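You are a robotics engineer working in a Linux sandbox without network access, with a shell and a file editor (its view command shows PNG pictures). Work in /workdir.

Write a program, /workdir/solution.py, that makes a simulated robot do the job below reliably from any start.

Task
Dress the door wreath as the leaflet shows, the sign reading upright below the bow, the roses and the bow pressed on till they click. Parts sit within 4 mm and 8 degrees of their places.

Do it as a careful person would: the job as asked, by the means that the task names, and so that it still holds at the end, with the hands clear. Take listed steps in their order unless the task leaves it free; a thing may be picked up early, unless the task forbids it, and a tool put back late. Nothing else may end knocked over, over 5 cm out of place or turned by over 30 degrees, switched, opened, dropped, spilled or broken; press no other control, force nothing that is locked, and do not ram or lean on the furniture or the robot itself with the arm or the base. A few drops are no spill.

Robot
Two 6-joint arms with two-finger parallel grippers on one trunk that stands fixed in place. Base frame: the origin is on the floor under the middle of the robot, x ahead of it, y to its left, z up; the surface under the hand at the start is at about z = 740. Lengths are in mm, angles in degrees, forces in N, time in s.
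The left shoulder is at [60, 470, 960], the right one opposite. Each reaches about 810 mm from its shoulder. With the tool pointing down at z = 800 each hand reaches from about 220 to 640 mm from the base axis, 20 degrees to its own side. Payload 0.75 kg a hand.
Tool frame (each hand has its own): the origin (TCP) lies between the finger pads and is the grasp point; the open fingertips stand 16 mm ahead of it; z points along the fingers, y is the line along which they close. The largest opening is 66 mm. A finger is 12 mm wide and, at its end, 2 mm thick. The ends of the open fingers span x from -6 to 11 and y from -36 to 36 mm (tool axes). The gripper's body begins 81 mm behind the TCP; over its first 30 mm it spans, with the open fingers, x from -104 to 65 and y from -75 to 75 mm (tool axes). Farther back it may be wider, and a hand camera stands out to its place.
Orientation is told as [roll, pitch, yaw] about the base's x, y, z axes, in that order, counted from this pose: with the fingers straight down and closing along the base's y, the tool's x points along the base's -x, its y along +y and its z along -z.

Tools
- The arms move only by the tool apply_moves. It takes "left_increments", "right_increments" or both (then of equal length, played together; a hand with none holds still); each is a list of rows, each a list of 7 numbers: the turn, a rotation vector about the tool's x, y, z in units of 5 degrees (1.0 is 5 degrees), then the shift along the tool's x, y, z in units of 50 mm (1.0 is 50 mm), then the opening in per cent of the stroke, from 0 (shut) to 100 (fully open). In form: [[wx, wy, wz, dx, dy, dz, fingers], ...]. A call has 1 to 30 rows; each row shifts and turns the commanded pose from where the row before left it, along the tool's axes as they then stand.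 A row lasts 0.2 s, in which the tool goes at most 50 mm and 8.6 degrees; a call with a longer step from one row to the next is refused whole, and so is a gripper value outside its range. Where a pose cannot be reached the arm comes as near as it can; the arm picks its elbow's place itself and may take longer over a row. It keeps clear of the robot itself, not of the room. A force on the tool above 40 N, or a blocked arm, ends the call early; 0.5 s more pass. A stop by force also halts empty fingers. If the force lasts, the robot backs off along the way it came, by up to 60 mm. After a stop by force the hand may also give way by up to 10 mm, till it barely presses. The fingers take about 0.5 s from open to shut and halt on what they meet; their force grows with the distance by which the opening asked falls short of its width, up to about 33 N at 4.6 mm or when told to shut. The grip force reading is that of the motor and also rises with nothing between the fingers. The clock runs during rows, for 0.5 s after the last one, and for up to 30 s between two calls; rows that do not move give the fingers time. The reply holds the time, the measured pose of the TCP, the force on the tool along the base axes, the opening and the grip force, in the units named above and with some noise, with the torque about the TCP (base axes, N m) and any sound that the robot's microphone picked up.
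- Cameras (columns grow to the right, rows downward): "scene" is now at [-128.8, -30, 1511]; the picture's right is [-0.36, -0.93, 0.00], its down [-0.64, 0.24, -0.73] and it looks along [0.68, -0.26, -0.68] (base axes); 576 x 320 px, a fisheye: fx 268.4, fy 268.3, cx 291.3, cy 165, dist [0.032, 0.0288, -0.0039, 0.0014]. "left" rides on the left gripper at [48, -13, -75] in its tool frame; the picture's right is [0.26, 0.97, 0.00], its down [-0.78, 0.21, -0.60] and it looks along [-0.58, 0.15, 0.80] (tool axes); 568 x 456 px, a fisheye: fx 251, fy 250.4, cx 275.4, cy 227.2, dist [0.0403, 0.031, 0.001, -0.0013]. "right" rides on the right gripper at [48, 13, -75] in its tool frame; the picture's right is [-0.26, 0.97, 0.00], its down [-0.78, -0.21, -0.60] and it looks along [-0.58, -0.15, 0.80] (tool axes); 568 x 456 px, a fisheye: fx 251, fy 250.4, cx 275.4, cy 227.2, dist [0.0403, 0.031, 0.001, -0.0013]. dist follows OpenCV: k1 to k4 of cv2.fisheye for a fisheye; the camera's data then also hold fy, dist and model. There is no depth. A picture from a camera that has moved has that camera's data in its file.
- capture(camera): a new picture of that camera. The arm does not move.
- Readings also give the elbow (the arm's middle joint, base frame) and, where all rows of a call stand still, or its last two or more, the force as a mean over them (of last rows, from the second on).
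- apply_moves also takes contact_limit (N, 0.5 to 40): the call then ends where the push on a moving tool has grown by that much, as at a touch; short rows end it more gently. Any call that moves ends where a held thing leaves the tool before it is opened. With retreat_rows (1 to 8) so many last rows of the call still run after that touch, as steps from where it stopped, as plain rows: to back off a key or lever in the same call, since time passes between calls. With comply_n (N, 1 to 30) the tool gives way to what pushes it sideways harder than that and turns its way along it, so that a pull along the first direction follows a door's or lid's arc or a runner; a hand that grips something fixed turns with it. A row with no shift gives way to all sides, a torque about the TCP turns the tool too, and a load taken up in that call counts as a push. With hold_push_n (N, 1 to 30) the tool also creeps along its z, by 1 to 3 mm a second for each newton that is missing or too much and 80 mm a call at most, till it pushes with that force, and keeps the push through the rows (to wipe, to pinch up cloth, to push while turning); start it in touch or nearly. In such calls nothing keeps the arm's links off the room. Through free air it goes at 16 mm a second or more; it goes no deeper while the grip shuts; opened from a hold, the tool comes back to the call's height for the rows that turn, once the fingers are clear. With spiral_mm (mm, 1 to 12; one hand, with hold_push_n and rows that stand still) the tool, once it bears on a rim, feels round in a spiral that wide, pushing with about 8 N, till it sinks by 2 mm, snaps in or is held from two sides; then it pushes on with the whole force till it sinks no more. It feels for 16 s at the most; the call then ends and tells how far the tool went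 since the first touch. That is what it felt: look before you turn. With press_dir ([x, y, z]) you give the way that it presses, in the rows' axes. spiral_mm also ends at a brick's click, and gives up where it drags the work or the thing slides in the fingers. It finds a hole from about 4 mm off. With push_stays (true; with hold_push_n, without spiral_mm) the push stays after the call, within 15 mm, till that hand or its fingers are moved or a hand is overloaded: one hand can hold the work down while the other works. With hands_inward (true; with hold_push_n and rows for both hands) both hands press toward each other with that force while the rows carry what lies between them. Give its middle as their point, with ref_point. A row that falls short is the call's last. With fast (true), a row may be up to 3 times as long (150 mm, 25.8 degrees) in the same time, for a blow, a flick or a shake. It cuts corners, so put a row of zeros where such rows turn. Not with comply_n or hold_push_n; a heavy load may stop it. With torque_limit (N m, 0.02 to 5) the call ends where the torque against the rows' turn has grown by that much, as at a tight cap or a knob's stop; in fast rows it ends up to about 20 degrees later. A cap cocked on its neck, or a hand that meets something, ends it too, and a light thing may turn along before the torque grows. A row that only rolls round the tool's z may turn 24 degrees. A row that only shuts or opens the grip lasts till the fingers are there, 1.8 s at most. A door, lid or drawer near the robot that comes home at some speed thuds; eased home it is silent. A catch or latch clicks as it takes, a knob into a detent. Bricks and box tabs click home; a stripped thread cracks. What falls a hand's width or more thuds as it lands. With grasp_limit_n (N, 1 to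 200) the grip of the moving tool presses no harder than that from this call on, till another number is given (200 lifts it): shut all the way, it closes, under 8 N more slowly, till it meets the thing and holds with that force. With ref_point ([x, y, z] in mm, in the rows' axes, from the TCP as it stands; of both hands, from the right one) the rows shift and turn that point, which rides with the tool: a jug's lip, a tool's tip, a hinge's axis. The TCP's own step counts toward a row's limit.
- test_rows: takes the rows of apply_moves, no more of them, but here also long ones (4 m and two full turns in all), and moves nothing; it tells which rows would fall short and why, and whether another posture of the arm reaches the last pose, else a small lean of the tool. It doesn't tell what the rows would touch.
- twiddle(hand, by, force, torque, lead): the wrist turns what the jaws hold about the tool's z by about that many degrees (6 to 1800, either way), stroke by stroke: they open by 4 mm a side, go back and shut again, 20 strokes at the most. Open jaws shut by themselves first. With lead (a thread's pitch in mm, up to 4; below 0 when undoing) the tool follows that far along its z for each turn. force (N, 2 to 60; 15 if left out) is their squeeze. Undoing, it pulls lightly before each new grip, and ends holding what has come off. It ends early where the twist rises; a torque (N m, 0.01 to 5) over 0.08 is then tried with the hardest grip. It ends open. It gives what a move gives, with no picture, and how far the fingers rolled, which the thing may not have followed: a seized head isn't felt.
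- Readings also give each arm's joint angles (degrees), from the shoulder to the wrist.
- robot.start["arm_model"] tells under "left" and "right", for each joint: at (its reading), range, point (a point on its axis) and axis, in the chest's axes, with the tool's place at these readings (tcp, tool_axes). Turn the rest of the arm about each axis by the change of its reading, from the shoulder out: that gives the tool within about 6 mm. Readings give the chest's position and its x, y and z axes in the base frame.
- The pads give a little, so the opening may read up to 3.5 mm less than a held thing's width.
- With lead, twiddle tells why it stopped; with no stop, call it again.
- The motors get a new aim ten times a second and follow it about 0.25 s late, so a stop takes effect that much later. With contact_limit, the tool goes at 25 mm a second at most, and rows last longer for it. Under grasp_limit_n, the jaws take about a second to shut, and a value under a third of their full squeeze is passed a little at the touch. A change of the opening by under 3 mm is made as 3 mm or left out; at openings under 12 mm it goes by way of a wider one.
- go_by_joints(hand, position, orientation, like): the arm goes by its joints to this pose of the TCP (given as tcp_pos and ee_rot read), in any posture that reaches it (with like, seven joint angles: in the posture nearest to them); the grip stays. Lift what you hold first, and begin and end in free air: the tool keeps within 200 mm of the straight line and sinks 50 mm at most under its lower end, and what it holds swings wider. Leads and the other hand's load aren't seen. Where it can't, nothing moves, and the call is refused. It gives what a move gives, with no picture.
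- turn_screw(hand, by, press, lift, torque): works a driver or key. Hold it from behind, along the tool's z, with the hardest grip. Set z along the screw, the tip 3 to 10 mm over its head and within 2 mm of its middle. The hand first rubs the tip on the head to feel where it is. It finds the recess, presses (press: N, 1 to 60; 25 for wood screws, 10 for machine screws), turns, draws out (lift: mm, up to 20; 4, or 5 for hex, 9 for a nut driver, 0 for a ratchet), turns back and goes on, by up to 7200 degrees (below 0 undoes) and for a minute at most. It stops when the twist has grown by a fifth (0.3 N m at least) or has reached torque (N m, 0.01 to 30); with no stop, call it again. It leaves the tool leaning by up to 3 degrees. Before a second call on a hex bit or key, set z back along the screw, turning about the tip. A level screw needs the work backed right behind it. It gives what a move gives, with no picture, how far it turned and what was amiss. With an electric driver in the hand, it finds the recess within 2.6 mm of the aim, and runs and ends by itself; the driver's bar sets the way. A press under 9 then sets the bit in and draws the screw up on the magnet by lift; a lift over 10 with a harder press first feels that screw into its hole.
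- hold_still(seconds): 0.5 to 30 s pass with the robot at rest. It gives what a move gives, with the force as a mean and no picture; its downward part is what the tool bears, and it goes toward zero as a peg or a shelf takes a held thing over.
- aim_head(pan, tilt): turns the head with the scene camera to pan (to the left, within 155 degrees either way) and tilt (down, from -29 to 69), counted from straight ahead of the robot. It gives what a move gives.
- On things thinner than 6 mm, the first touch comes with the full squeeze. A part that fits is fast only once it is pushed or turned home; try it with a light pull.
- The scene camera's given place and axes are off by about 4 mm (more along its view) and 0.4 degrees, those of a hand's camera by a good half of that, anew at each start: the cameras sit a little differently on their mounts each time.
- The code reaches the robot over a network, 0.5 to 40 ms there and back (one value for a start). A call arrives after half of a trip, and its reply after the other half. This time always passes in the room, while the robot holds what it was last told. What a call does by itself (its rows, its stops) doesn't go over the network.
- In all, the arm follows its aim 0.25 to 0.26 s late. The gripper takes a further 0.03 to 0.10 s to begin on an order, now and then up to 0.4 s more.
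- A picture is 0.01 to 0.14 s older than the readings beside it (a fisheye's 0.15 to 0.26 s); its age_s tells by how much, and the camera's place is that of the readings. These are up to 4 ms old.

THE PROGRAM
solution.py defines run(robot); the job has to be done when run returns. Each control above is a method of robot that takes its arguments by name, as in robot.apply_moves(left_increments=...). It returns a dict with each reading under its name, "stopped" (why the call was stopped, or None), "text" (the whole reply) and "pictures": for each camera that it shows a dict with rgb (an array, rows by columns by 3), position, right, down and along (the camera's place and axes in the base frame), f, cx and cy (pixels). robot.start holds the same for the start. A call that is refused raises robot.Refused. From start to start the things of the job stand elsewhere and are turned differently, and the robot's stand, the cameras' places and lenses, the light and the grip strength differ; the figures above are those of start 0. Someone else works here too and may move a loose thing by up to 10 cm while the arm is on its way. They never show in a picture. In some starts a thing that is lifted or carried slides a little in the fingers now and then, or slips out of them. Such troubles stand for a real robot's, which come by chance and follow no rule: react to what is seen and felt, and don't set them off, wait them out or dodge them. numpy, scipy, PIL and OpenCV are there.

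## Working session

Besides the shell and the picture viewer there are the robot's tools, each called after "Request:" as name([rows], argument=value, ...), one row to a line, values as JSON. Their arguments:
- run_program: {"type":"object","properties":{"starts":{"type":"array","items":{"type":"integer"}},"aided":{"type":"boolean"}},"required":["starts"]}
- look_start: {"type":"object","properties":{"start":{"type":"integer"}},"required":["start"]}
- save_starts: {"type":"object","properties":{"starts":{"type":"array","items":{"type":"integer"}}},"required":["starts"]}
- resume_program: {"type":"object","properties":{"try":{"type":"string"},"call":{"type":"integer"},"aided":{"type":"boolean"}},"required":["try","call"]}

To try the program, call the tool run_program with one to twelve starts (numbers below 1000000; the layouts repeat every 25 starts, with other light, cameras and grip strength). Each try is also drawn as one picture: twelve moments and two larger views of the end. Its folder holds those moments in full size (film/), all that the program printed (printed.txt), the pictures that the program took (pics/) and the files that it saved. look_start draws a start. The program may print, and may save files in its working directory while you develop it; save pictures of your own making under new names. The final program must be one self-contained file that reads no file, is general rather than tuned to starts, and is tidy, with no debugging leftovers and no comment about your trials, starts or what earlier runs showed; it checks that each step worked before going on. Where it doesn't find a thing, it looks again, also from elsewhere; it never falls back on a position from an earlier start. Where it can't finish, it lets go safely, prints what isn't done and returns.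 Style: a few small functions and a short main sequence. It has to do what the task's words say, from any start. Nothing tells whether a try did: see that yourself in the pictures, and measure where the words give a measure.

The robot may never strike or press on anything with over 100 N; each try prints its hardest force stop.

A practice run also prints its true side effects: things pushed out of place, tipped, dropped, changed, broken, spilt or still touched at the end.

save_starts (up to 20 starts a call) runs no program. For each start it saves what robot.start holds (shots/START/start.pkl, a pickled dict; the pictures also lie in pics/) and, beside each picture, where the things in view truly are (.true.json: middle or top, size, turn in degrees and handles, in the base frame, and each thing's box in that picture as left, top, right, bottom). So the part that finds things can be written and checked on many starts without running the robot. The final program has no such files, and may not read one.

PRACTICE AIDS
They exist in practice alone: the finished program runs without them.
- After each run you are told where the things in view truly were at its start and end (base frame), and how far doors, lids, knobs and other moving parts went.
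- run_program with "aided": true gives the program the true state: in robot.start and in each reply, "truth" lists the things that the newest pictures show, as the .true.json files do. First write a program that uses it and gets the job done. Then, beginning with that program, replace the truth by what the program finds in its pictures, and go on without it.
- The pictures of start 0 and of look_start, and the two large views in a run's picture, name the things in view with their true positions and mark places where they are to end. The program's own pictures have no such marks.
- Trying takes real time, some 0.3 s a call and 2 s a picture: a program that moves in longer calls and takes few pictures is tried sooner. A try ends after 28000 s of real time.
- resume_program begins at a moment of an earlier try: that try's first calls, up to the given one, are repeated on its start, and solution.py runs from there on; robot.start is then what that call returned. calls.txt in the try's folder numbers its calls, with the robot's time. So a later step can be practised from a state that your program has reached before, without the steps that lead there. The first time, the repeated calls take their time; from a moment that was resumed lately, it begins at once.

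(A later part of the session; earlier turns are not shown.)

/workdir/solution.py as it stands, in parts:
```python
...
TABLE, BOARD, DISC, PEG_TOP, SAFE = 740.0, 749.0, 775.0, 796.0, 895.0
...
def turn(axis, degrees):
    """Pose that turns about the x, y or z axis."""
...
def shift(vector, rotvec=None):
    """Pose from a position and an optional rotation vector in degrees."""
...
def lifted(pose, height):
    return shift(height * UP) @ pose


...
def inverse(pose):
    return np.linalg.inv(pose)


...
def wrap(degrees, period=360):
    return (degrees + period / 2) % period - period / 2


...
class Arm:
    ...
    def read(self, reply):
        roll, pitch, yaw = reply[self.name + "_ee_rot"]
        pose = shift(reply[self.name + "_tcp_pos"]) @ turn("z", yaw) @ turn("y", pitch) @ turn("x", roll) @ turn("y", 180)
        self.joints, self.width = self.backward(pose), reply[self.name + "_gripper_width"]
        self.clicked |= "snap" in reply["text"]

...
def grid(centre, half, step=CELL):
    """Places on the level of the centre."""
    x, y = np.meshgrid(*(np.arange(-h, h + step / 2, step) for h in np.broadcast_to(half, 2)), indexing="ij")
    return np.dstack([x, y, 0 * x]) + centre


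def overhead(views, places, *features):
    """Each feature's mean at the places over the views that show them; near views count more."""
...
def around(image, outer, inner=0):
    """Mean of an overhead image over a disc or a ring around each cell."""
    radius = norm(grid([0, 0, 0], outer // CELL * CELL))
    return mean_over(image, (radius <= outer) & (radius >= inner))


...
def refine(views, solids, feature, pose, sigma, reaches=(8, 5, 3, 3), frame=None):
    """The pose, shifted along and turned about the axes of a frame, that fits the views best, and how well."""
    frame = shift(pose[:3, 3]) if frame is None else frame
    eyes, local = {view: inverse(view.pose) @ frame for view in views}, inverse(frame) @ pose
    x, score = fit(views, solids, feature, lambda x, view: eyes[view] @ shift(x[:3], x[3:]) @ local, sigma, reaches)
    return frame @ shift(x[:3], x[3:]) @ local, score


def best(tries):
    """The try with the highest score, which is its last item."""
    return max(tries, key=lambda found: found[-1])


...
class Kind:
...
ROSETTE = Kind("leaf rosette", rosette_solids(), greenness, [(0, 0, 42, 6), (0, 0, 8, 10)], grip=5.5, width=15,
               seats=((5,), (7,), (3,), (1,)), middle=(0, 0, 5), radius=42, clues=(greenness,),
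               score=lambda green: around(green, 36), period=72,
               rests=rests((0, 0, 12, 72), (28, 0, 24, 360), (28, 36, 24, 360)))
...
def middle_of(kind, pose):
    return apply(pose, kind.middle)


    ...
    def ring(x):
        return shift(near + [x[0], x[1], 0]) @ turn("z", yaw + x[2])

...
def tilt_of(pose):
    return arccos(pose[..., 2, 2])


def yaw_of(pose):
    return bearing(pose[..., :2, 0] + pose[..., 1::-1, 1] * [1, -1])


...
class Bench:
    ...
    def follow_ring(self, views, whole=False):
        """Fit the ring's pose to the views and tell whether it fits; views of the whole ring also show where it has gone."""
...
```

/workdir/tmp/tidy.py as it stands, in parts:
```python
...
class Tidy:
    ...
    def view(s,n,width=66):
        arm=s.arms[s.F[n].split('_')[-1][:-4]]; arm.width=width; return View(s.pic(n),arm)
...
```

View /workdir/runs/062_start300/film.png

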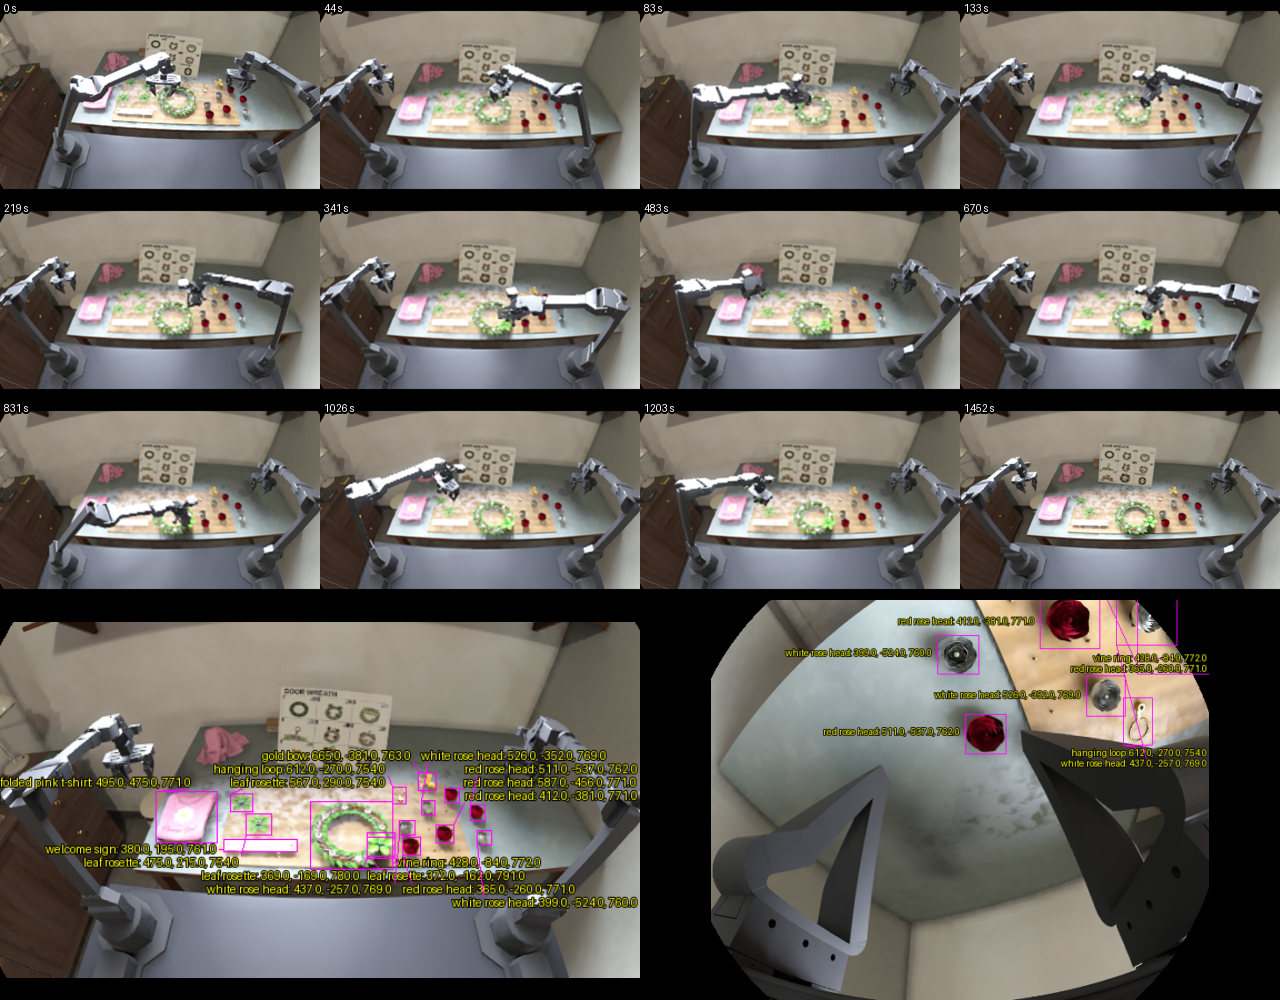

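```bash
cd /workdir && cat dev/src/i_moves.py
```

```text
# ---------------------------------------------------------------- handling

SEARCH = [(-1, 0), (-3, 0), (1, 0), (-1, 2), (-1, 0), (-1, -2)]  # mm along and across the line of sight


def grab(arm, kind, tool):
    """Come down from above a tool pose and close the fingers on a part; the loop's wire is only hemmed in."""
    tips = (5, 0, 16)
    arm.settle(hovering(tool), tips, 1.5, 4)
    arm.line(tool, 10, free=False)
    arm.settle(tool, tips, 1.4, 3 if kind.width > 40 else 1.5)
    arm.fingers(kind.width * (kind is WIRE), grasp_limit_n=20 if kind in (SIGN, PEG, LEAF) else 40)
    TRACE("grab", kind.name, arm.width, apply(arm.tool(), tips) - apply(tool, tips), arm.joints)
    if abs(arm.width - kind.width) > 3 + kind.width / 10:
        raise Trouble(f"the fingers did not close on the {kind.name} as they should")


def release(arm, kind):
    """Open the fingers, only a little over a flat part, and rise clear of what they held."""
    arm.fingers(min(arm.width + (14 if kind.clicks else 7), 66))
    arm.load = None
    arm.line(arm.raised(hovering(arm.tool()), 0), 10)
    arm.fingers(opening(kind))


def pick(bench, arm, kind, pose, reach, grasp):
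    """Take a loose part; reach is the tool's pose in the part's frame, grasp what it is once the part has straightened."""
    bench.failed.append(pose @ reach)
    bench.use(arm).fingers(opening(kind))
    arm.travel(hovering(pose @ reach))
    view = arm.look()
    seen, score = refine([view], kind.solids, kind.feature, pose, [2, 2, 1, 1, 1, 2], (12, 8, 5, 3), shift(middle_of(kind, pose)))
    TRACE("last look", kind.name, round(score, 2), (seen - pose)[:3, 3], draw=([view], kind, seen), part=(kind, seen))
    if score < FAINT:
        raise Trouble(f"the {kind.name} is no longer where it was")
    grab(arm, kind, seen @ reach)
    bench.take(kind, pose)
    arm.load, arm.origin, arm.glances, arm.clicked = kind, seen, [], False
    arm.held = arm.grasped = squeezed(kind, inverse(arm.tool()) @ seen, grasp)
    arm.line(arm.raised(arm.tool(), arm.tool()[2, 3] + HOVER), 10, free=False)
    arm.look()
    bench.failed.pop()


def steer(arm, goal, within=0.8):
    """Bring the held part to a pose through free air."""
    arm.line(goal @ inverse(arm.held), 10)
    arm.settle(goal @ inverse(arm.held), arm.held[:3, 3], within, 2.5 * within)


def above(arm, goal):
    """How far the held part is above a pose."""
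    return (arm.tool() @ arm.held - goal)[2, 3]


def sink(arm, goal):
    """Lower the held part toward a pose; how far it stays above it."""
    arm.line(goal @ inverse(arm.held), 5, free=False)
    return above(arm, goal)


def set_down(bench, arm, goal):
    """Put the held part down; a place at which something is in the way is not tried again."""
    kind = arm.load
    bench.blocked.append([*middle_of(kind, goal)[:2], 30, DISC])
    arm.travel(lifted(goal, HOVER + 15) @ inverse(arm.held))
    arm.look()
    steer(arm, lifted(goal, 8), 1.5)
    if sink(arm, lifted(goal, -1)) < 1.5:
        sink(arm, lifted(goal, -3))
    release(arm, kind)
    bench.blocked.pop()
    bench.sightings.append((kind, goal, 1))


def press_home(arm, seat):
    """Feel for the hole where the part sits on the tip, then press harder and harder till it clicks; stop where it has missed."""
    if above(arm, seat) > 5:
        arm.seek()
    found = arm.tool()
    TRACE("seek", arm.clicked, (arm.tool() @ arm.held - seat)[:3, 3])
    with suppress(Trouble):
        for force in (13, 18, 23, 28):
            if not arm.clicked and -6 - force / 10 < above(arm, seat) < 6.5:
                arm.press(found, force)
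                TRACE("press", force, arm.clicked, (arm.tool() @ arm.held - seat)[:3, 3])
        arm.follow([arm.joints], free=False)
    return arm.clicked


def slide_home(arm, seat):
    """Lower a part that is on its peg's tip; where it catches on the peg's shoulder, feel for the way on."""
    if arm.load is not SIGN:
        sink(arm, lifted(seat, -0.5))
    for _ in range(3):
        TRACE("slide", (arm.tool() @ arm.held - seat)[:3, 3])
        if above(arm, seat) > 3.5:
            arm.seek()


def approach(bench, arm, local):
    """Go above a tool pose that is given in the ring's frame; a view from there, to which the ring has been fitted."""
    for again in (False, True):
        arm.travel(arm.raised(bench.ring @ local))
        view = arm.look()
        if bench.follow_ring([view]) or again:
            return view
        bench.find_ring(arm)


def thread(bench, arm, pegs, like):
    """Lower the held part onto its pegs. After a miss, aim a little to one side; the loop and the bow need a new grasp then."""
    kind = arm.load
    local, tips = seat_on_ring(kind, pegs) @ like, PEG_TOP - DISC - 11.5 * kind.clicks
    for _ in range(1 if kind in (LOOP, BOW) else 3):
        view = approach(bench, arm, local @ inverse(arm.held))
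        steer(arm, lifted(bench.ring @ local, tips + 9), 2)
        bench.follow_ring([view, arm.look()])
        sight = turn("z", bearing((bench.ring @ local - view.pose)[:3, 3]))
        seat = shift(apply(sight, (*SEARCH[bench.misses % len(SEARCH)], 0))) @ bench.ring @ local
        steer(arm, lifted(seat, tips + 5))
        TRACE("hover", (arm.tool() @ arm.held - seat)[:3, 3], arm.joints.round(), look=arm, pegs=pegs)
        lag = sink(arm, lifted(seat, tips - 9.5))
        TRACE("sink", lag)
        if press_home(arm, seat) if kind.clicks else lag < 5.5:
            bench.misses = 0
            return kind.clicks or slide_home(arm, seat)
        bench.misses += 1
        arm.line(lifted(arm.tool(), tips + 9 - above(arm, seat)), 5, free=False)
    raise Trouble(f"the {kind.name} would not go onto its peg")


def put_back(bench, arm):
    """Set the held part down on a free patch, upright if the arm can, or else where it came from."""
    arm.line(arm.raised(arm.tool()), 15, free=False)
    goals = [(arm.origin, 8)] + [(pose, extra) for attitude, extra in ((LOBES.get(arm.load, np.eye(4)), 0), (arm.tool() @ arm.held, 5))
                                 for pose in resting_places(bench, arm.load, attitude, arm.shoulder * [7, 0.5, 0.8], 4)]
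    index, like, _ = best_goal(bench, arm, goals)
    TRACE("put back", index, goals[index][0][:3, 3])
    set_down(bench, arm, goals[index][0] @ like)


def let_go(bench):
    """Set down what a hand still holds; ease the fingers, raise the hands, and only then open them wide."""
    for arm in bench.arms:
        if arm.load and not arm.holds():
            x, y, _ = middle_of(arm.load, arm.tool() @ arm.held)
            bench.released[arm.load] = [shift(np.array([x, y, DISC]) - arm.load.middle)]
        for _ in range(3):
            if arm.holds() and not arm.clicked:
                with suppress(Trouble):
                    put_back(bench, arm)
        arm.load = None
        with suppress(Trouble):
            if arm.opening * 0.66 < arm.width - 2:
                arm.fingers(arm.width + 8)
            arm.travel(arm.raised(arm.tool()))
            arm.fingers(66)


def carry(bench, kind, pose, goal_lists):
    """Pick a part up for one of the (goal, cost); later lists of them count only while the earlier ones are a strain.

    The arm, the index of the goal that suits the part as it lies in the fingers, the goal, and the part's turn there."""
    goals, cost, goal_lists = [], np.inf, filter(None, goal_lists)
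    for more in goal_lists:
        goals += more
        arm, reach, grasp, cost = best_grasp(bench, kind, pose, goals)
        TRACE("plan", kind.name, len(goals), arm and arm.name, round(cost, 1))
        if cost < FAIR:
            break
    daring = copy(bench)
    while cost == np.inf and daring.leeway < 18:
        daring.leeway += 9
        arm, reach, grasp, cost = best_grasp(daring, kind, pose, goals or [(pose, 0)])
        TRACE("plan daring", kind.name, len(goals), arm and arm.name, round(cost, 1))
    if cost == np.inf:
        raise Trouble(f"the {kind.name} is out of reach")
    pick(bench, arm, kind, pose, reach, grasp)
    goals[0] = goals[0][0], goals[0][1] + distrust(reach, grasp)
    for more in chain([[]], goal_lists):
        goals += more
        index, like, cost = best_goal(bench, arm, goals)
        TRACE("goal", index, round(cost, 1))
        if cost < 1.5 * FAIR:
            break
    if cost == np.inf:
        raise Trouble(f"the {kind.name} lies badly in the fingers")
    return arm, index, goals[index][0], like


def move_aside(bench, kind, pose, attitudes, keep_off=(), frame=np.eye(4)):
    """Take a part by a hold in some frame and put it on a free patch, in the first of some attitudes that is easy; where it went."""
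    near = bench.nearest_arm(pose[:3, 3]).shoulder * [7, 0.5, 0.8]
    places = ([(goal, 0) for goal in resting_places(bench, kind, attitude @ frame, near, 4, keep_off)] for attitude in attitudes)
    arm, _, goal, like = carry(bench, kind, pose @ frame, places)
    set_down(bench, arm, goal @ like)
    return goal @ inverse(frame)


def move_by_lobe(bench, lobe, pose):
    """Move the tipped bow to where its knot is easier to get at; where it went."""
    places = stopovers(bench, BOW, pose, pose, bench.seat(BOW, *BOW.seats))
    arm, index, goal, _ = carry(bench, lobe, pose @ LOBES[lobe], [[(place @ LOBES[lobe], cost) for place, cost in places]])
    set_down(bench, arm, goal)
    return places[index][0]


def push(bench, kind, pose, routes, tips, depth=0):
    """Lead the shut finger tips along the easiest of some routes at a part, as far as an arm reaches; how they moved.

    They sink by a depth on the way."""
    options = []
    for arm, route in product(bench.arms, routes):
        paths = leaning(route, bearing(route[0] - arm.shoulder), np.arange(20, 60, 5)[:, None]) @ shift(-np.array(tips))
        costs = np.maximum.accumulate(strain(bench, arm, PEG, paths, bench.obstacles(kind, pose)), 1)
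        options += [(arm, path[cost < np.inf], -np.minimum(cost, 2 * HARD).sum()) for path, cost in zip(paths, costs)]
    arm, path, _ = best(options)
    TRACE("push", arm.name, len(path), _ / 8, len(path) and (path[-1] - path[0])[:3, 3], len(path) and arccos(-path[0, 2, 2]))
    if len(path) < 3:
        raise Trouble(f"the {kind.name} is out of reach")
    bench.use(arm).fingers(0)
    arm.travel(hovering(path[0]))
    arm.settle(hovering(path[0]), tips, 1.5, 4)
    arm.line(path[0], 10, free=False)
    arm.settle(path[0], tips, 2, 2)
    arm.follow(arm.solve(lifted(path[1:], -depth)), 5, free=False)
    arm.line(path[-1] @ shift([0, 0, -45]), 10)
    arm.fingers(opening(kind))
    return (path[-1] - path[0])[:3, 3]


def spin_bow(bench, pose, angle):
    """Spin the bow on its stem by up to an angle by pushing a lobe or a tail, low down; where it went."""
    shoulder = bench.nearest_arm(pose[:3, 3]).shoulder
    sweeps = yaw_of(pose) + np.sign(angle) * np.add.outer((36, 131), np.linspace(0, abs(angle) + 13, 8))
    arc = min(apply(pose, 10 * UP) + 35 * heading(sweeps), key=lambda arc: norm(arc - shoulder).mean())
    push(bench, BOW, pose, [arc], (5, 0, 16))
    return pose


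def drag_loop(bench, pose):
    """Drag the loop out from under the ring's leaves, with the finger tips inside its wire; where it went."""
    start = np.array([*middle_of(LOOP, pose)[:2], BOARD + 0.5])
    ways = heading(np.clip(bearing(start - bench.ring[:3, 3]) + np.arange(-60, 61, 30), -100, 100))
    routes = [start + np.outer(np.linspace(0, 70, 8), way) for way in ways]
    return shift(0.7 * push(bench, LOOP, pose, routes, (11, 0, 16), 3.5)) @ pose


def easiest_grasp(bench, kind, pose):
    """Strain of the easiest grasp of a part as it lies."""
    return min(table(bench, arm, kind, aim).min() + extra for arm in bench.arms for aim, extra in plays(bench, kind, pose))


def bow_steps(bench, pose):
    """(strain, step) of the ways to make the bow's knot easier to get at."""
    arm, foot = bench.nearest_arm(pose[:3, 3]), shift(pose[:3, 3])
    steps = [(easiest_grasp(bench, lobe, pose @ frame) + FAIR, partial(move_by_lobe, bench, lobe, pose)) for lobe, frame in LOBES.items()]
    for angle in (-75, -60, -45, -30, 30, 45, 60, 75):
        spun = table(bench, arm, BOW, foot @ turn("z", angle) @ inverse(foot) @ pose).min()
        steps.append((spun + (EASY if tilt_of(pose) < 10 else HARD), partial(spin_bow, bench, pose, angle)))
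    return steps


def preparation(bench, kind, pose):
    """The step that makes a part easier to get at, or None where it is best taken as it lies."""
    if kind in STEMS and tilt_of(pose) > 100:
        stem, frame = STEMS[kind]
        step = partial(move_aside, bench, stem, pose, ON_AN_EDGE if kind is BOW else (*ON_ITS_SIDE, pose), frame=frame)
        steps = [(-1 if kind is BOW else easiest_grasp(bench, stem, pose @ frame) + FAIR, step)]
    elif kind is BOW:
        steps = bow_steps(bench, pose)
    elif kind is LOOP and pose[2, 3] < BOARD + 8 and 100 < norm((pose - bench.ring)[:2, 3]) < 150:
        failed = any(norm((tool - pose)[:3, 3]) < 40 for tool in bench.failed)
        steps = [(0 if failed else HARD, partial(drag_loop, bench, pose))]
    else:
        return None
    TRACE("within grasp", easiest_grasp(bench, kind, pose), np.array([step[0] for step in steps]))
    return min([(easiest_grasp(bench, kind, pose), None), *steps], key=lambda step: step[0])[1]


def within_grasp(bench, kind, pose):
    """A part's pose once a hand can get at it: it may have to be turned over, spun round or moved first."""
    for _ in range(3):
        step = pose is not None and preparation(bench, kind, pose)
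        if not step:
            break
        pose = bench.inspect(kind, step())
    return pose


def take_hold(bench, holds, motion=np.eye(4)):
    """Close the fingers on the easiest of some (kind, pose) on the ring, in a way that also suits it after a motion."""
    moved = copy(bench)
    moved.ring = motion @ bench.ring
    costs = [[table(bench, arm, kind, pose) + table(moved, arm, kind, motion @ pose) for kind, pose in holds] for arm in bench.arms]
    side, hold, spin, tilt = np.unravel_index(np.argmin(costs), np.shape(costs))
    arm, (kind, pose) = bench.arms[side], holds[hold]
    TRACE("take hold", kind.name, motion[:3, 3], arm.name, hold, np.min(costs))
    if np.min(costs) > 2 * HARD:
        raise Trouble(f"the {kind.name} on the ring is out of reach")
    planned, local = bench.ring, inverse(bench.ring) @ pose @ grasps(kind)[spin, tilt]
    bench.failed.append(bench.ring @ local)
    bench.use(arm).fingers(opening(kind))
    approach(bench, arm, local)
    if norm((bench.ring - planned)[:3, 3]) > 12:
        raise Trouble("the ring has been moved")
    arm.line(hovering(bench.ring @ local))
    grab(arm, kind, bench.ring @ local)
    bench.failed.pop()
    return arm, kind


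def twist(bench, kind, pegs, angle):
    """Turn a part on its peg back by the angle that it is off."""
    others = copy(bench)
    others.placed = [entry for entry in bench.placed if entry != (kind, pegs)]
    arm, handle = take_hold(others, handles(kind, bench.seat(kind, pegs) @ turn("z", angle), bench.pinned(pegs)))
    bench.ring, seat = others.ring, others.seat(kind, pegs)
    arm.line(seat @ turn("z", -angle) @ inverse(seat) @ arm.tool(), 5, free=False)
    release(arm, handle)


def slide_ring(bench, holds, motion):
    """Move the ring on the board by one of some (kind, pose) on it."""
    arm, handle = take_hold(bench, holds, motion)
    arm.line(motion @ arm.tool(), 6, free=False)
    bench.ring = motion @ bench.ring
    release(arm, handle)
    bench.find_ring(arm)


def turn_ring(bench):
    """Turn the bare ring by its vine till its top is the far side."""
    for _ in range(8):
        try:
            bench.find_ring(bench.use(bench.nearest_arm(bench.ring[:3, 3])))
            angle = np.clip(wrap(yaw_of(bench.board) - yaw_of(bench.ring)), -50, 50)
            if abs(angle) < 15:
                return
            holds = [(VINE, bench.ring @ turn("z", 45 * peg + 22.5) @ shift(PEGS[0])) for peg in range(8)]
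            slide_ring(bench, holds, bench.ring @ turn("z", angle) @ inverse(bench.ring))
        except Trouble as trouble:
            TRACE("TROUBLE", trouble)
            let_go(bench)


def best_pull(bench, toward, reluctance):
    """(peg, step, cylinders swept, loose parts in the way, gain) of the pull that brings the ring nearest to a place."""
    pulls, centre = [(None, None, None, [], 12)], bench.ring[:3, 3]
    edge = 75 if bench.missing(WHITE) else np.clip(bench.board[0, 3] - 410, 75, 125)
    for peg, length in product(range(8), range(15, 140, 5)):
        step = length * heading(yaw_of(bench.ring) + 45 * peg)
        sweep = np.array([[*(centre + share * step)[:2], 126, DISC] for share in (0.4, 0.7, 1)])
        x, y, _ = apply(inverse(bench.board), centre + step)
        blockers = [part for part in bench.loose() if (gaps(cylinders([part]), sweep) < cylinders([part])[:, 2]).any()]
        if x > -edge and abs(y) < 58 and SIGN not in (kind for kind, _ in blockers):
            gain = norm(centre[:2] - toward) - norm((centre + step)[:2] - toward) + 300 * bench.overhangs()
            pulls.append((peg, step, sweep, blockers, gain - reluctance * len(blockers)))
    return best(pulls)


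def draw_ring(bench, toward, reluctance=40):
    """Slide the ring over the free middle of the board toward a place; loose parts in its way are moved first."""
    for _ in range(3):
        peg, step, sweep, blockers, _ = best_pull(bench, toward, reluctance)
        if peg is None:
            return
        try:
            for kind, guess in blockers:
                pose = bench.inspect(kind, guess)
                if pose is not None:
                    move_aside(bench, kind, pose, (np.eye(4), pose), sweep + [0, 0, 20, 0])
            rose = [(kind, bench.seat(kind, pegs)) for kind, pegs in bench.placed if kind.clicks and peg in pegs]
            slide_ring(bench, rose or [(PEG, bench.ring @ shift(PEGS[peg]))], shift(step))
        except Trouble as trouble:
            TRACE("TROUBLE", trouble)
            let_go(bench)
```

```bash
cd /workdir && cat dev/src/h_bench.py
```

```text
# --------------------------------------------------------------- the work bench

BOARD_PINS = [(x, y) for x in (-130, -45, 40) for y in (-190, -275, -360)] + [(133, -297)]
BATTENS = [(x, y) for x in range(-140, -89, 10) for y in (205, 325)]


class Bench:
    """What is known of the board, the ring, the parts on it and the loose parts."""

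    def __init__(self, robot):
        self.robot, self.arms = robot, [Arm(robot, "right"), Arm(robot, "left")]
        self.board, self.ring, self.placed, self.sightings = None, None, [], []
        self.blocked, self.failed, self.misses = [], [], 0  # resting places, grasps and aims that did not work
        self.released = {}  # where a part of each kind last left the fingers
        self.leeway = 0  # mm by which the fingers may brush against other things

    def nearest_arm(self, place):
        return min(self.arms, key=lambda arm: norm(arm.shoulder - place))

    def use(self, arm):
        """Send the other arm out of this one's way."""
        for other in self.arms:
            if other is not arm:
                other.home()
        return arm

    def seat(self, kind, pegs):
        return self.ring @ seat_on_ring(kind, pegs)

    def missing(self, kind):
        return len(kind.seats) - sum(other is kind for other, _ in self.placed)

    def pinned(self, pegs):
        """Whether something has clicked onto these pegs."""
        return any(kind.clicks and others[0] in pegs for kind, others in self.placed)

    def overhangs(self):
        """Whether the ring lies so far over the board's near edge that pressing a rose on would tip it."""
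        return self.missing(WHITE) > 0 and (inverse(self.board) @ self.ring)[0, 3] < -92

    def on_ring(self):
        return [(kind, self.seat(kind, pegs)) for kind, pegs in self.placed]

    def candidates(self, kind):
        """(rough pose, score) of what looks like a loose part of a kind, the surest first."""
        return sorted(((pose, score) for other, pose, score in self.sightings if other is kind), key=lambda found: -found[1])

    def loose(self):
        return [(kind, pose) for kind in LEAFLET_ORDER for pose, score in self.candidates(kind)[:self.missing(kind)] if score > SURE]

    def forget(self, kind, pose):
        self.sightings = [seen for seen in self.sightings if not same_part(kind, pose, *seen[:2])]

    def take(self, kind, pose):
        """A part has been picked up, from the table or off the ring."""
        self.forget(kind, pose)
        self.placed = [entry for entry, part in zip(self.placed, self.on_ring()) if not same_part(kind, pose, *part)]

    def obstacles(self, kind, pose, within=200):
        """Cylinders around all else that stands near a part."""
        others = [part for part in self.loose() + self.on_ring() if not same_part(kind, pose, *part)]
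        fixed = [(self.ring, PEGS, 3, PEG_TOP), (self.board, np.array(BOARD_PINS + BATTENS) @ np.eye(2, 3), 3, BOARD + 8)]
        fixed += [(self.ring, 100 * heading(np.arange(0, 360, 15)), 22, DISC - 4)] * (kind is not VINE)
        rows = np.concatenate([cylinders(others)] + [[[x, y, radius, top] for x, y, _ in apply(frame, points)]
                                                     for frame, points, radius, top in fixed])
        return rows[norm(rows[:, :2] - pose[:2, 3]) < within] - [0, 0, self.leeway, 0]

    def plausibility(self, kind, places):
        """Less than one on the ring and beyond the board's left, near and far edges, where other things are."""
        x, y, _ = np.moveaxis(apply(inverse(self.board), places), -1, 0)
        on_ring = abs(norm((places - self.ring[:3, 3])[..., :2]) - 100) < 45
        return np.where(on_ring | (x > 190) & (y > -230) | (y > 420) | (x < -210), 0.45 if kind is ROSETTE else 0.5, 1)

    def note(self, arm, views):
        """Take in what an arm's survey shows."""
        self.follow_ring(views, whole=True)
        region = grid(self.board[:3, 3] + [30, -270 * arm.side, 0], (300, 380))
        found = spot(views, region, self.plausibility, {kind: self.missing(kind) for kind in LEAFLET_ORDER}, self.on_ring())
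        self.sightings = found + [(kind, pose, score) for kind, pose, score in self.sightings
                                  if arm.side * (pose[1, 3] - self.board[1, 3]) > 40
                                  and not any(same_part(kind, pose, *seen[:2]) for seen in found)]
        TRACE("note", arm.name, [(k.name[:3], *middle_of(k, p)[:2].round().astype(int).tolist(), round(float(s), 2)) for k, p, s in found if s > SURE])

    def survey(self, arm, attempt=0):
        middle = self.board[:3, 3] + 10 * UP + 40 * min(attempt, 1) * heading(140 * attempt)
        self.note(arm, survey_views(self.use(arm), middle))

    def marks(self):
        """Solids on the ring, and the feature of each; of the loop only the eye stays put."""
        covered = {peg for _, pegs in self.placed for peg in pegs}
        marks = [(solid + PEGS[peg], whiteness) for peg in range(8) if peg not in covered for solid in PEG.solids]
        return tuple(zip(*marks, *((apply(seat_on_ring(kind, pegs), solid), kind.feature) for kind, pegs in self.placed
                                   for solid in kind.solids[:1 if kind is LOOP else None])))

    def follow_ring(self, views, whole=False):
        """Fit the ring's pose to the views and tell whether it fits; views of the whole ring also show where it has gone."""
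        marks = self.marks()

        def tried(place, yaw):
            return refine(views, *marks, shift([*place[:2], DISC]) @ turn("z", yaw), [5, 5, 1, 0.3, 0.3, 3], (12, 8, 5, 3, 3))

        pose, score = tried(self.ring[:3, 3], yaw_of(self.ring))
        if whole and score < SURE:
            place = ring_centre(views, self.ring[:3, 3], 150)[0]
            pose, score = best([(pose, score + 0.03)] + [tried(place, yaw_of(self.ring) + angle) for angle in range(-21, 22, 7)])
        TRACE("ring", round(score, 2), pose[:3, 3], round(yaw_of(pose), 1), (pose - self.ring)[:3, 3], ring=pose, draw=(views[-1:], marks[0], pose))
        if score > LIKELY:
            self.ring = top_first(views, pose) if whole and not self.placed else pose
        return score > LIKELY

    def find_ring(self, arm):
        if not self.follow_ring(close_views(arm, self.ring[:3, 3], 230), whole=True):
            raise Trouble("the ring is not in sight")

    def mask(self, views, kinds):
        """Leave the parts of some kinds that are on the ring out of what the views show."""
        for view, (kind, pose) in product(views, self.on_ring()):
            view.hide(pose, kind.solids * (kind in kinds), 4)

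    def inspect(self, kind, guess, least=FAINT):
        """The pose of a part as close views show it near a guess, or None where it fits no better than the least score."""
        near = middle_of(kind, guess)
        views = close_views(self.use(self.nearest_arm(near)), near, 200 if kind is SIGN else 150)
        self.mask(views, [kind])
        pose, score = recognise(kind, views, near, self.board, 40 * (norm((near - self.ring[:3, 3])[:2]) < 150))
        TRACE("inspect", kind.name, round(score, 2), pose[:3, 3], round(tilt_of(pose)), round(yaw_of(pose)), draw=(views, kind, pose), part=(kind, pose))
        self.forget(kind, guess)
        if score > max(least, LIKELY * (self.plausibility(kind, pose[:3, 3]) < 1)):
            self.forget(kind, pose)
            self.sightings.append((kind, pose, 1))
            return pose


def same_part(kind, pose, other, other_pose):
    return kind.name == other.name and norm((middle_of(kind, pose) - middle_of(other, other_pose))[:2]) < kind.radius + 10


def scene_ring(robot):
    """The ring's middle as the head's camera shows it."""
    for pan, tilt in ((0, 48), (25, 40), (-25, 40)):
        robot.aim_head(pan=pan, tilt=tilt)
        robot.hold_still(seconds=0.5)
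        centre, score = ring_centre([View(robot.capture(camera="scene")["pictures"]["scene"])], (490, 0), (250, 350))
        TRACE("scene", centre, score)
        if score > 0.08:
            return centre
    raise Trouble("the ring is not in sight")


def calibrate_arms(bench):
    """Calibrate both arms on the ring and bring them into one frame; all is done anew where the ring has been moved."""
    rings, centre = {}, scene_ring(bench.robot)
    for attempt in range(8):
        arm = next(arm for arm in bench.arms if arm not in rings)
        arm.errors, arm.base = np.zeros(15), np.eye(4)
        views = ring_views(arm, centre)
        arm.home()
        errors, ring, scores = calibrate(arm, views, centre)
        before, centre = centre, scene_ring(bench.robot)
        TRACE("calibrate", arm.name, errors, np.round(scores, 2), ring[:3, 3])
        if norm(centre - before) > 8:
            rings = {}
        elif min(scores) > 0.3 - 0.07 * attempt:
            arm.errors, rings[arm] = errors, ring
        if len(rings) == 2:
            right, left = bench.arms
            pegs_apart = np.rint((yaw_of(rings[left]) - yaw_of(rings[right])) / 45)
            bench.ring, left.base = rings[right], rings[right] @ turn("z", 45 * pegs_apart) @ inverse(rings[left])
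            return
    raise Trouble("the arms could not be calibrated on the ring")


def get_bearings(bench):
    """Calibrate the arms and survey the table; tells whether that worked."""
    try:
        for arm in bench.arms:
            arm.home()
        calibrate_arms(bench)
        views = {arm: survey_views(bench.use(arm), bench.ring[:3, 3] - 15 * UP) for arm in bench.arms}
    except Trouble as trouble:
        print(f"Looking round failed: {trouble}.")
        return False
    bench.board = find_board(sum(views.values(), []), bench.ring[:3, 3])
    TRACE("board", bench.board[:3, 3], yaw_of(bench.board))
    for arm in bench.arms:
        bench.note(arm, views[arm])
    return True
```

```bash
cd /workdir && ls runs/062_start300/pics/*.png | sed 's/.*\///; s/.png//' | tr '\n' ' '; echo; python3 - <<'E'
import glob,cv2,numpy as np,os
F=sorted(glob.glob('runs/062_start300/pics/*.png'))
F=F[48:112]
T=[]
for f in F:
    im=cv2.resize(cv2.imread(f),(236,190)); cv2.putText(im,os.path.basename(f)[:-4],(2,14),0,0.5,(0,255,255),2); T.append(im)
while len(T)%8: T.append(T[0]*0)
cv2.imwrite('tmp/a.png',np.vstack([np.hstack(T[i:i+8]) for i in range(0,len(T),8)]))
E
```

```text
000_left 000_right 000_scene 006_scene 009_right 014_right 019_right 025_right 031_right 037_right 042_right 046_right 051_right 057_scene 061_left 065_left 070_left 076_left 082_left 087_left 091_left 096_left 1003_left 1006_left 1014_left 1017_left 101_left 1026_left 1031_left 1044_left 107_scene 110_right 114_right 117_right 120_right 124_right 127_right 132_left 135_left 139_left 142_left 145_left 149_left 154_right 158_right 161_right 167_right 185_right 189_right 192_right 197_left 200_left 203_left 206_left 210_left 213_left 217_left 223_left 228_left 236_left 247_left 251_left 254_left 268_left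 274_left 278_left 284_right 289_right 294_right 306_left 309_left 313_left 316_left 319_left 322_left 328_right 333_right 338_right 345_left 350_left 356_left 363_left 374_left 377_left 380_left 383_left 386_left 389_left 394_left 399_left 404_left 412_left 418_left 422_left 427_left 451_left 457_left 461_left 466_right 471_right 476_right 488_left 491_left 494_left 497_left 500_left 503_left 509_right 514_right 519_right 526_left 531_left 536_left 542_left 550_left 555_left 558_left 566_left 570_left 577_left 580_left 594_left 609_left 612_left 615_left 618_left 622_left 625_left 629_left 634_left 639_left 646_left 655_left 659_left 663_left 678_left 681_left 696_left 700_left 712_left 727_left 730_left 733_left 737_left 740_left 743_left 747_left 752_left 757_left 764_left 773_left 778_left 781_left 790_left 793_left 800_left 803_left 821_left 837_left 840_left 843_left 846_left 849_left 852_left 856_left 861_left 866_left 874_left 882_left 886_left 889_left 892_left 895_left 898_left 902_left 910_left 915_left 924_left 928_left 940_left 956_left 959_left 962_left 965_left 968_left 971_left 976_left 981_left 986_left 993_left 999_left 
```

View /workdir/tmp/a.png

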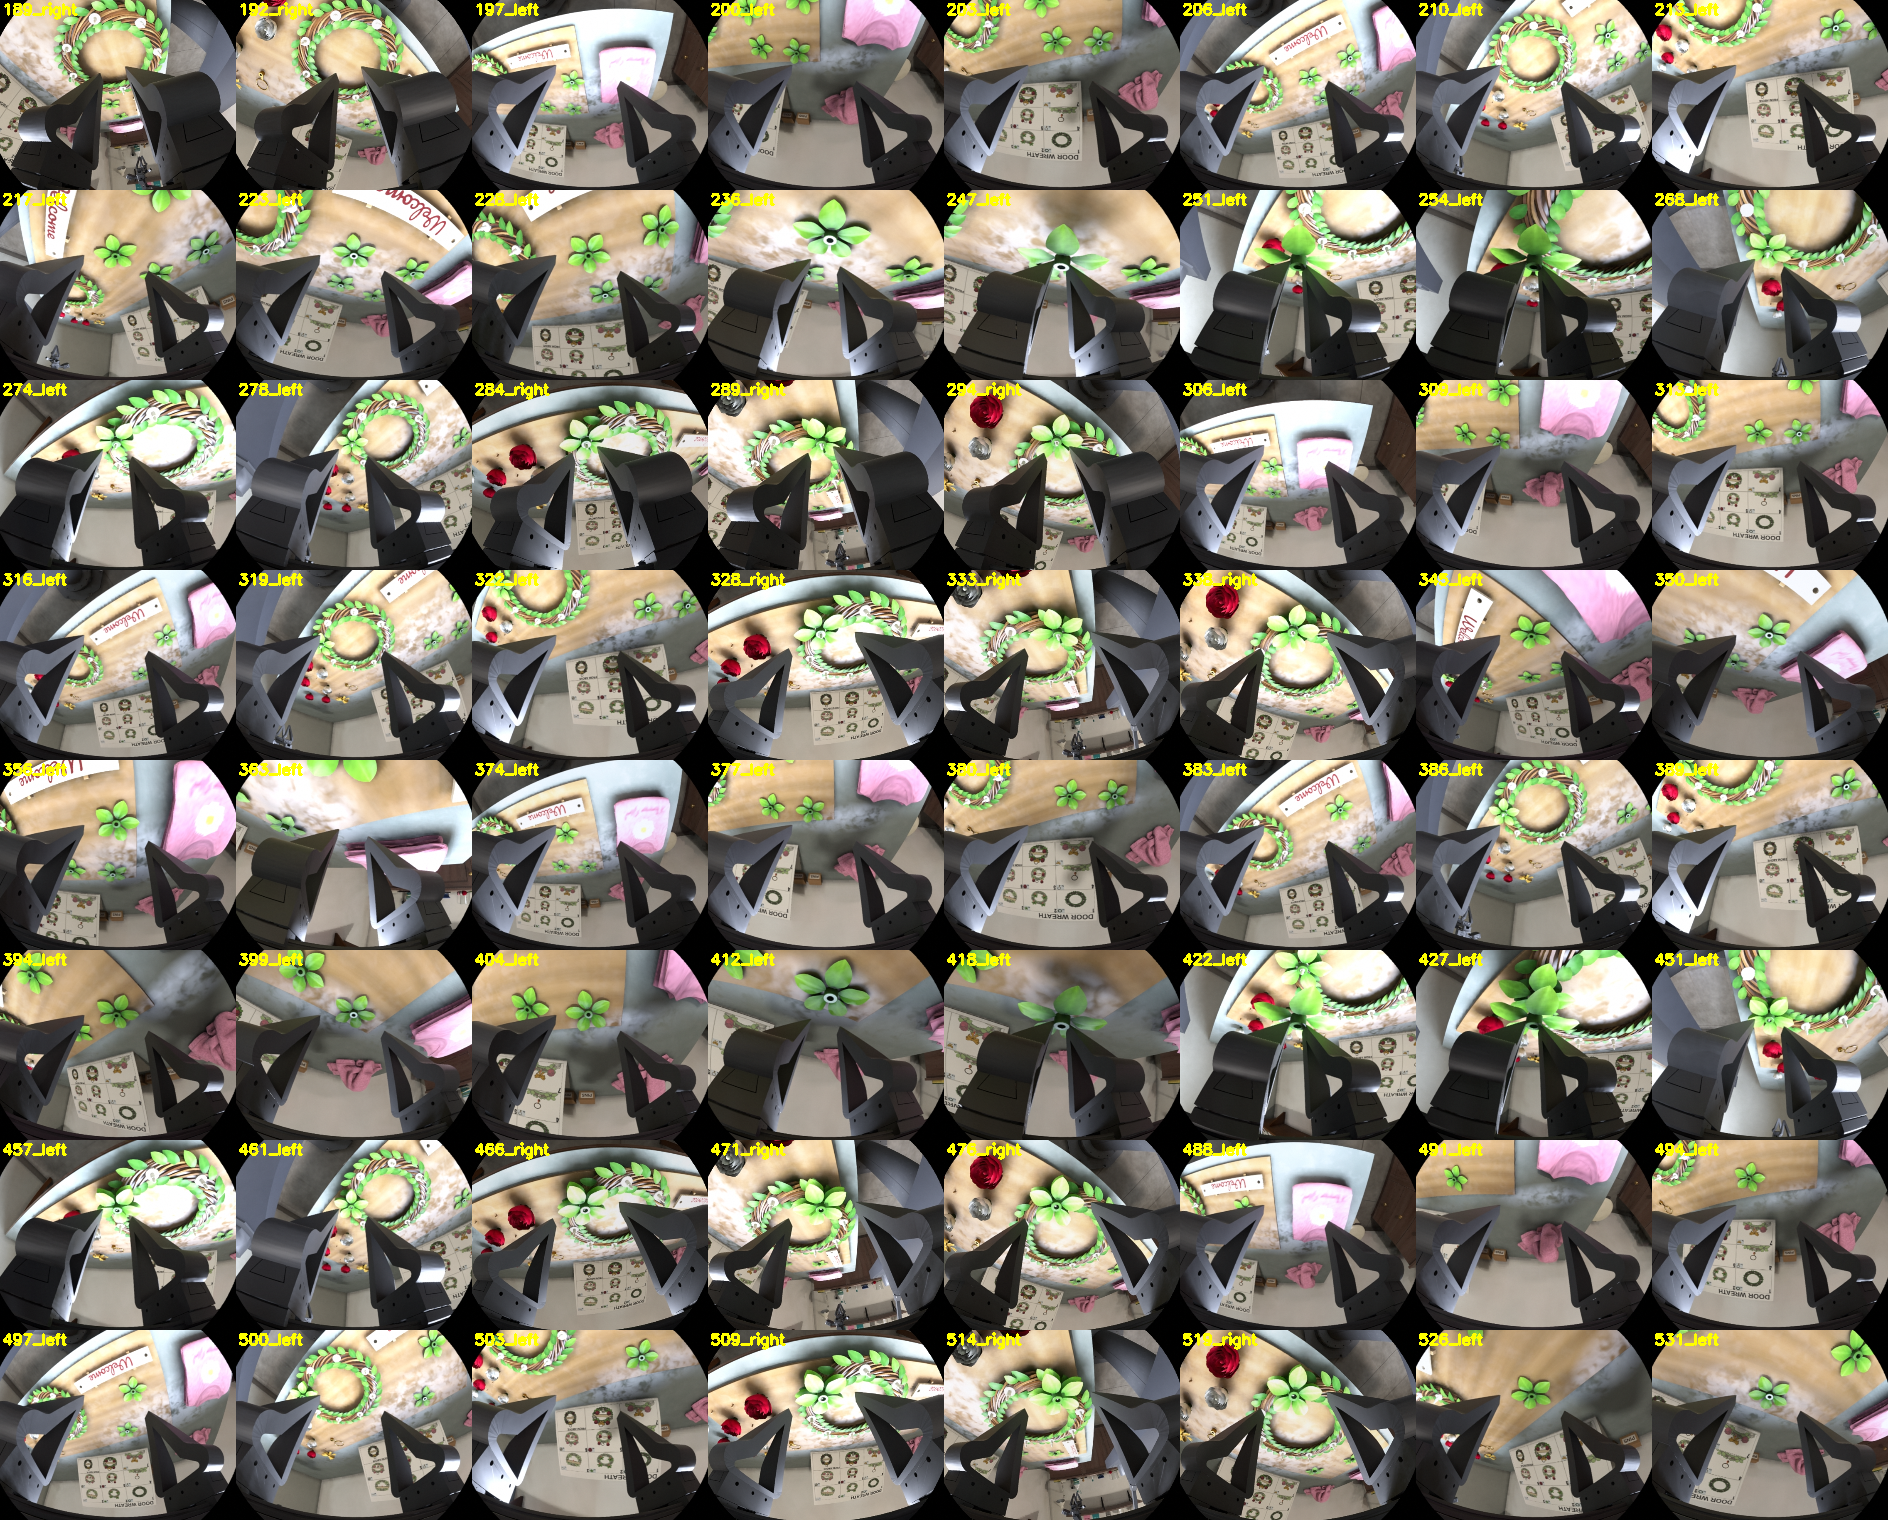

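```bash
cd /workdir && grep -n "def greenness" -A8 solution.py; grep -n "^def refine" -A48 solution.py; grep -n "^class View" -A50 solution.py; cat > tmp/r300.py <<'E'
exec(open('/workdir/tmp/tidy.py').read())
t=Tidy(62,300,None); b=t.bench
b.ring=shift([428,-84,DISC])@turn('z',9)
print(b.follow_ring(t.views(185,192),whole=True), b.ring[:3,3], yaw_of(b.ring))
import pickle
b.placed=[(ROSETTE,(5,))]
for a,c in ((268,278),(284,294),(328,338)):
    views=[t.view(n,30 if n<300 else 66) for n in sorted(t.F) if a<=n<=c]
    print(b.follow_ring(views,whole=True), b.ring[:3,3], yaw_of(b.ring))
    seat=b.seat(ROSETTE,(5,))
    starts=[lifted(seat,10)]+[seat@turn('z',x) for x in (0,-12,12,-24,24)]
    pose,score=best(refine(views,ROSETTE.solids,ROSETTE.feature,s,[1.5,1.5,2,3,4,5]) for s in starts)
    print(a,score,(inverse(seat)@pose)[:3,3],tilt_of(pose),wrap(yaw_of(inverse(seat)@pose),72))
    g,=overhead(views,grid(middle_of(ROSETTE,seat),60,1),greenness)
    print(' around',around(overhead(views,grid(middle_of(ROSETTE,seat),60),greenness)[0],36).max())
E
time python3 tmp/r300.py
```

```text
360:def greenness(colour):
361-    red, green, blue = cv2.split(colour)
362-    return ramp((green - np.maximum(red, blue)) / (green + 0.06), 0.04, 0.14)
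363-
364-
365-def goldness(colour):
366-    """Golden, or glaring as satin does."""
367-    red, green, blue = cv2.split(colour)
368-    return np.maximum(ramp((green - blue) / (green + 0.03), 0.3, 0.55) * (red > green), ramp(green, 0.75, 0.88))
533:def refine(views, solids, feature, pose, sigma, reaches=(8, 5, 3, 3), frame=None):
534-    """The pose, shifted along and turned about the axes of a frame, that fits the views best, and how well."""
535-    frame = shift(pose[:3, 3]) if frame is None else frame
536-    eyes, local = {view: inverse(view.pose) @ frame for view in views}, inverse(frame) @ pose
537-    x, score = fit(views, solids, feature, lambda x, view: eyes[view] @ shift(x[:3], x[3:]) @ local, sigma, reaches)
538-    return frame @ shift(x[:3], x[3:]) @ local, score
539-
540-
541-def best(tries):
542-    """The try with the highest score, which is its last item."""
543-    return max(tries, key=lambda found: found[-1])
544-
545-
546-# ------------------------------------------------------------------- parts
547-# A part's frame lies at the foot of its hole, with x toward the top of the wreath.
548-
549-PEGS = 100 * heading(45 * np.arange(8))
550-PEG_NAMES = ("top", "top left", "left", "bottom left", "bottom", "bottom right", "right", "top right")
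551-
552-
553-def peg_solids():
554-    return [lathe([(3.2, 0), (3.2, 10)], 12), lathe([(2.1, 10), (2.1, 17), (1.1, 20)], 12), lathe([(9.2, 0), (9.2, -1.2)])]
555-
556-
557-def rose_solids(wide, high):
558-    bloom = lathe([(9.3, 10), (18.3, 13.9), (23.5, 21.8), (26.2, 32), (25.4, 39), (14.9, 42.2)])
559-    return [bloom * [wide, wide, high], lathe([(6.5, 0), (6.5, 10)], 12)]
560-
561-
562-def rosette_solids():
563-    half = np.array([(7, 3, 2.4), (14, 9, 4.5), (22, 12.4, 6.3), (30, 12.3, 6.8), (38, 8.3, 5.6), (44.7, 0, 3.4)])
564-    return [apply(turn("z", 72 * k - 90), np.r_[half, half * [1, -1, 1]]) for k in range(5)] + [lathe([(8, 0), (8, 10)], 16)]
565-
566-
567-def bow_solids():
568-    angle = np.arange(12) * np.pi / 6
569-    out, up = np.sin(angle / 2), np.sin(angle)
570-    half = [np.concatenate([apply(turn("z", swing), np.c_[length * out, side * (5 + 3.5 * out), 18.3 + height * up])
571-                            for side in (-1, 1)]) for swing, length, height in ((73, 40.4, 7), (102.2, 34.6, 8.1))]
572-    half.append(np.array([(-5, 0, 18.6), (-4, 7, 18.6), (-37, 25, 9.7), (-44, 10, 10.3)]))
573-    return half + [solid * [1, -1, 1] for solid in half] + [lathe([(4, 17), (6.5, 22), (4, 28)], 8), lathe([(6.5, 0), (6.5, 14)], 12)]
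574-
575-
576-def loop_solids():
577-    return [lathe([(7.8, 0), (7.8, 10.4)], 16), box((6, 26), (-3.6, 3.6), (0, 3)), lathe([(23.6, 0.2), (23.6, 2.2)], 32) + [47, 0, 0]]
578-
579-
580-def wire_score(lines):
581-    """How clearly a circle of wire shows in the third worst of its eight sectors."""
316:class View:
317-    """A picture with its lens, the place that it was taken from, and the pixels that nothing hides."""
318-
319-    def __init__(self, picture, arm=None, tips=16):
320-        self.focus, self.centre = np.array([picture["f"], picture["fy"]]), np.array([picture["cx"], picture["cy"]])
321-        self.dist, self.pose = picture["dist"], camera_pose(picture)
322-        self.colour, self.layers = blur(picture["rgb"] / 255, 0.6), {}
323-        rows, columns = np.indices(self.colour.shape[:2])
324-        self.clear = (np.hypot(columns - self.centre[0], rows - self.centre[1]) < 1.12 * self.focus[0]).astype(np.float32)
325-        self.clear[:3], self.clear[-3:], self.clear[:, :3], self.clear[:, -3:] = 0, 0, 0, 0
326-        if arm:
327-            self.joints = arm.backward(self.pose @ inverse(arm.mount))
328-            self.tool, self.pose = arm.tool(self.joints), arm.eye(self.joints, arm.errors)
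329-            self.hide(self.tool, [solid[solid[:, 2] <= tips + 0.1] for solid in finger_solids(arm.width)], 6)
330-
331-    def layer(self, feature):
332-        """The image that a feature function makes of the picture."""
333-        if feature not in self.layers:
334-            self.layers[feature] = feature(self.colour).astype(np.float32)
335-        return self.layers[feature]
336-
337-    def hide(self, pose, solids, margin):
338-        """Leave the pixels of convex solids out of what is measured."""
339-        for solid in solids:
340-            hull = cv2.convexHull(np.clip(self.project(apply(pose, solid)), -2000, 2000).astype(np.int32))
341-            cv2.fillConvexPoly(self.clear, hull, 0)
342-            cv2.polylines(self.clear, [hull], True, 0, 2 * margin)
343-
344-    def lens(self, local):
345-        """Pixels of points in the camera's frame."""
346-        radius = np.maximum(norm(local[..., :2]), 1e-9)
347-        angle = np.arctan2(radius, local[..., 2])
348-        bent = angle * np.polyval([*self.dist[::-1], 1], angle ** 2)
349-        return self.centre + self.focus * local[..., :2] * (bent / radius)[..., None]
350-
351-    def project(self, points):
352-        return self.lens(apply(inverse(self.pose), points))
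353-
354-
355-def redness(colour):
356-    red, green, blue = cv2.split(colour)
357-    return ramp((red - np.maximum(green, blue)) / (red + 0.03), 0.4, 0.6)
358-
359-
360-def greenness(colour):
361-    red, green, blue = cv2.split(colour)
362-    return ramp((green - np.maximum(red, blue)) / (green + 0.06), 0.04, 0.14)
363-
364-
365-def goldness(colour):
366-    """Golden, or glaring as satin does."""
Traceback (most recent call last):
  File "/workdir/tmp/r300.py", line 2, in <module>
    t=Tidy(62,300,None); b=t.bench
  File "<string>", line 6, in __init__
  File "<string>", line 10, in shot
FileNotFoundError: [Errno 2] No such file or directory: '/workdir/shots/300/start.pkl'

real	0m1.222s
user	0m1.003s
sys	0m0.181s
```

```bash
cd /workdir && python3 - <<'E'
import cv2,numpy as np, solution as s
T=[]
for n in ('268_left','289_right','294_right'):
    im=cv2.imread(f'runs/062_start300/pics/{n}.png')[30:260,150:430]
    T.append(cv2.resize(im,None,fx=2,fy=2))
cv2.imwrite('tmp/a.png',np.hstack(T))
E
```

```text
(no output)
```

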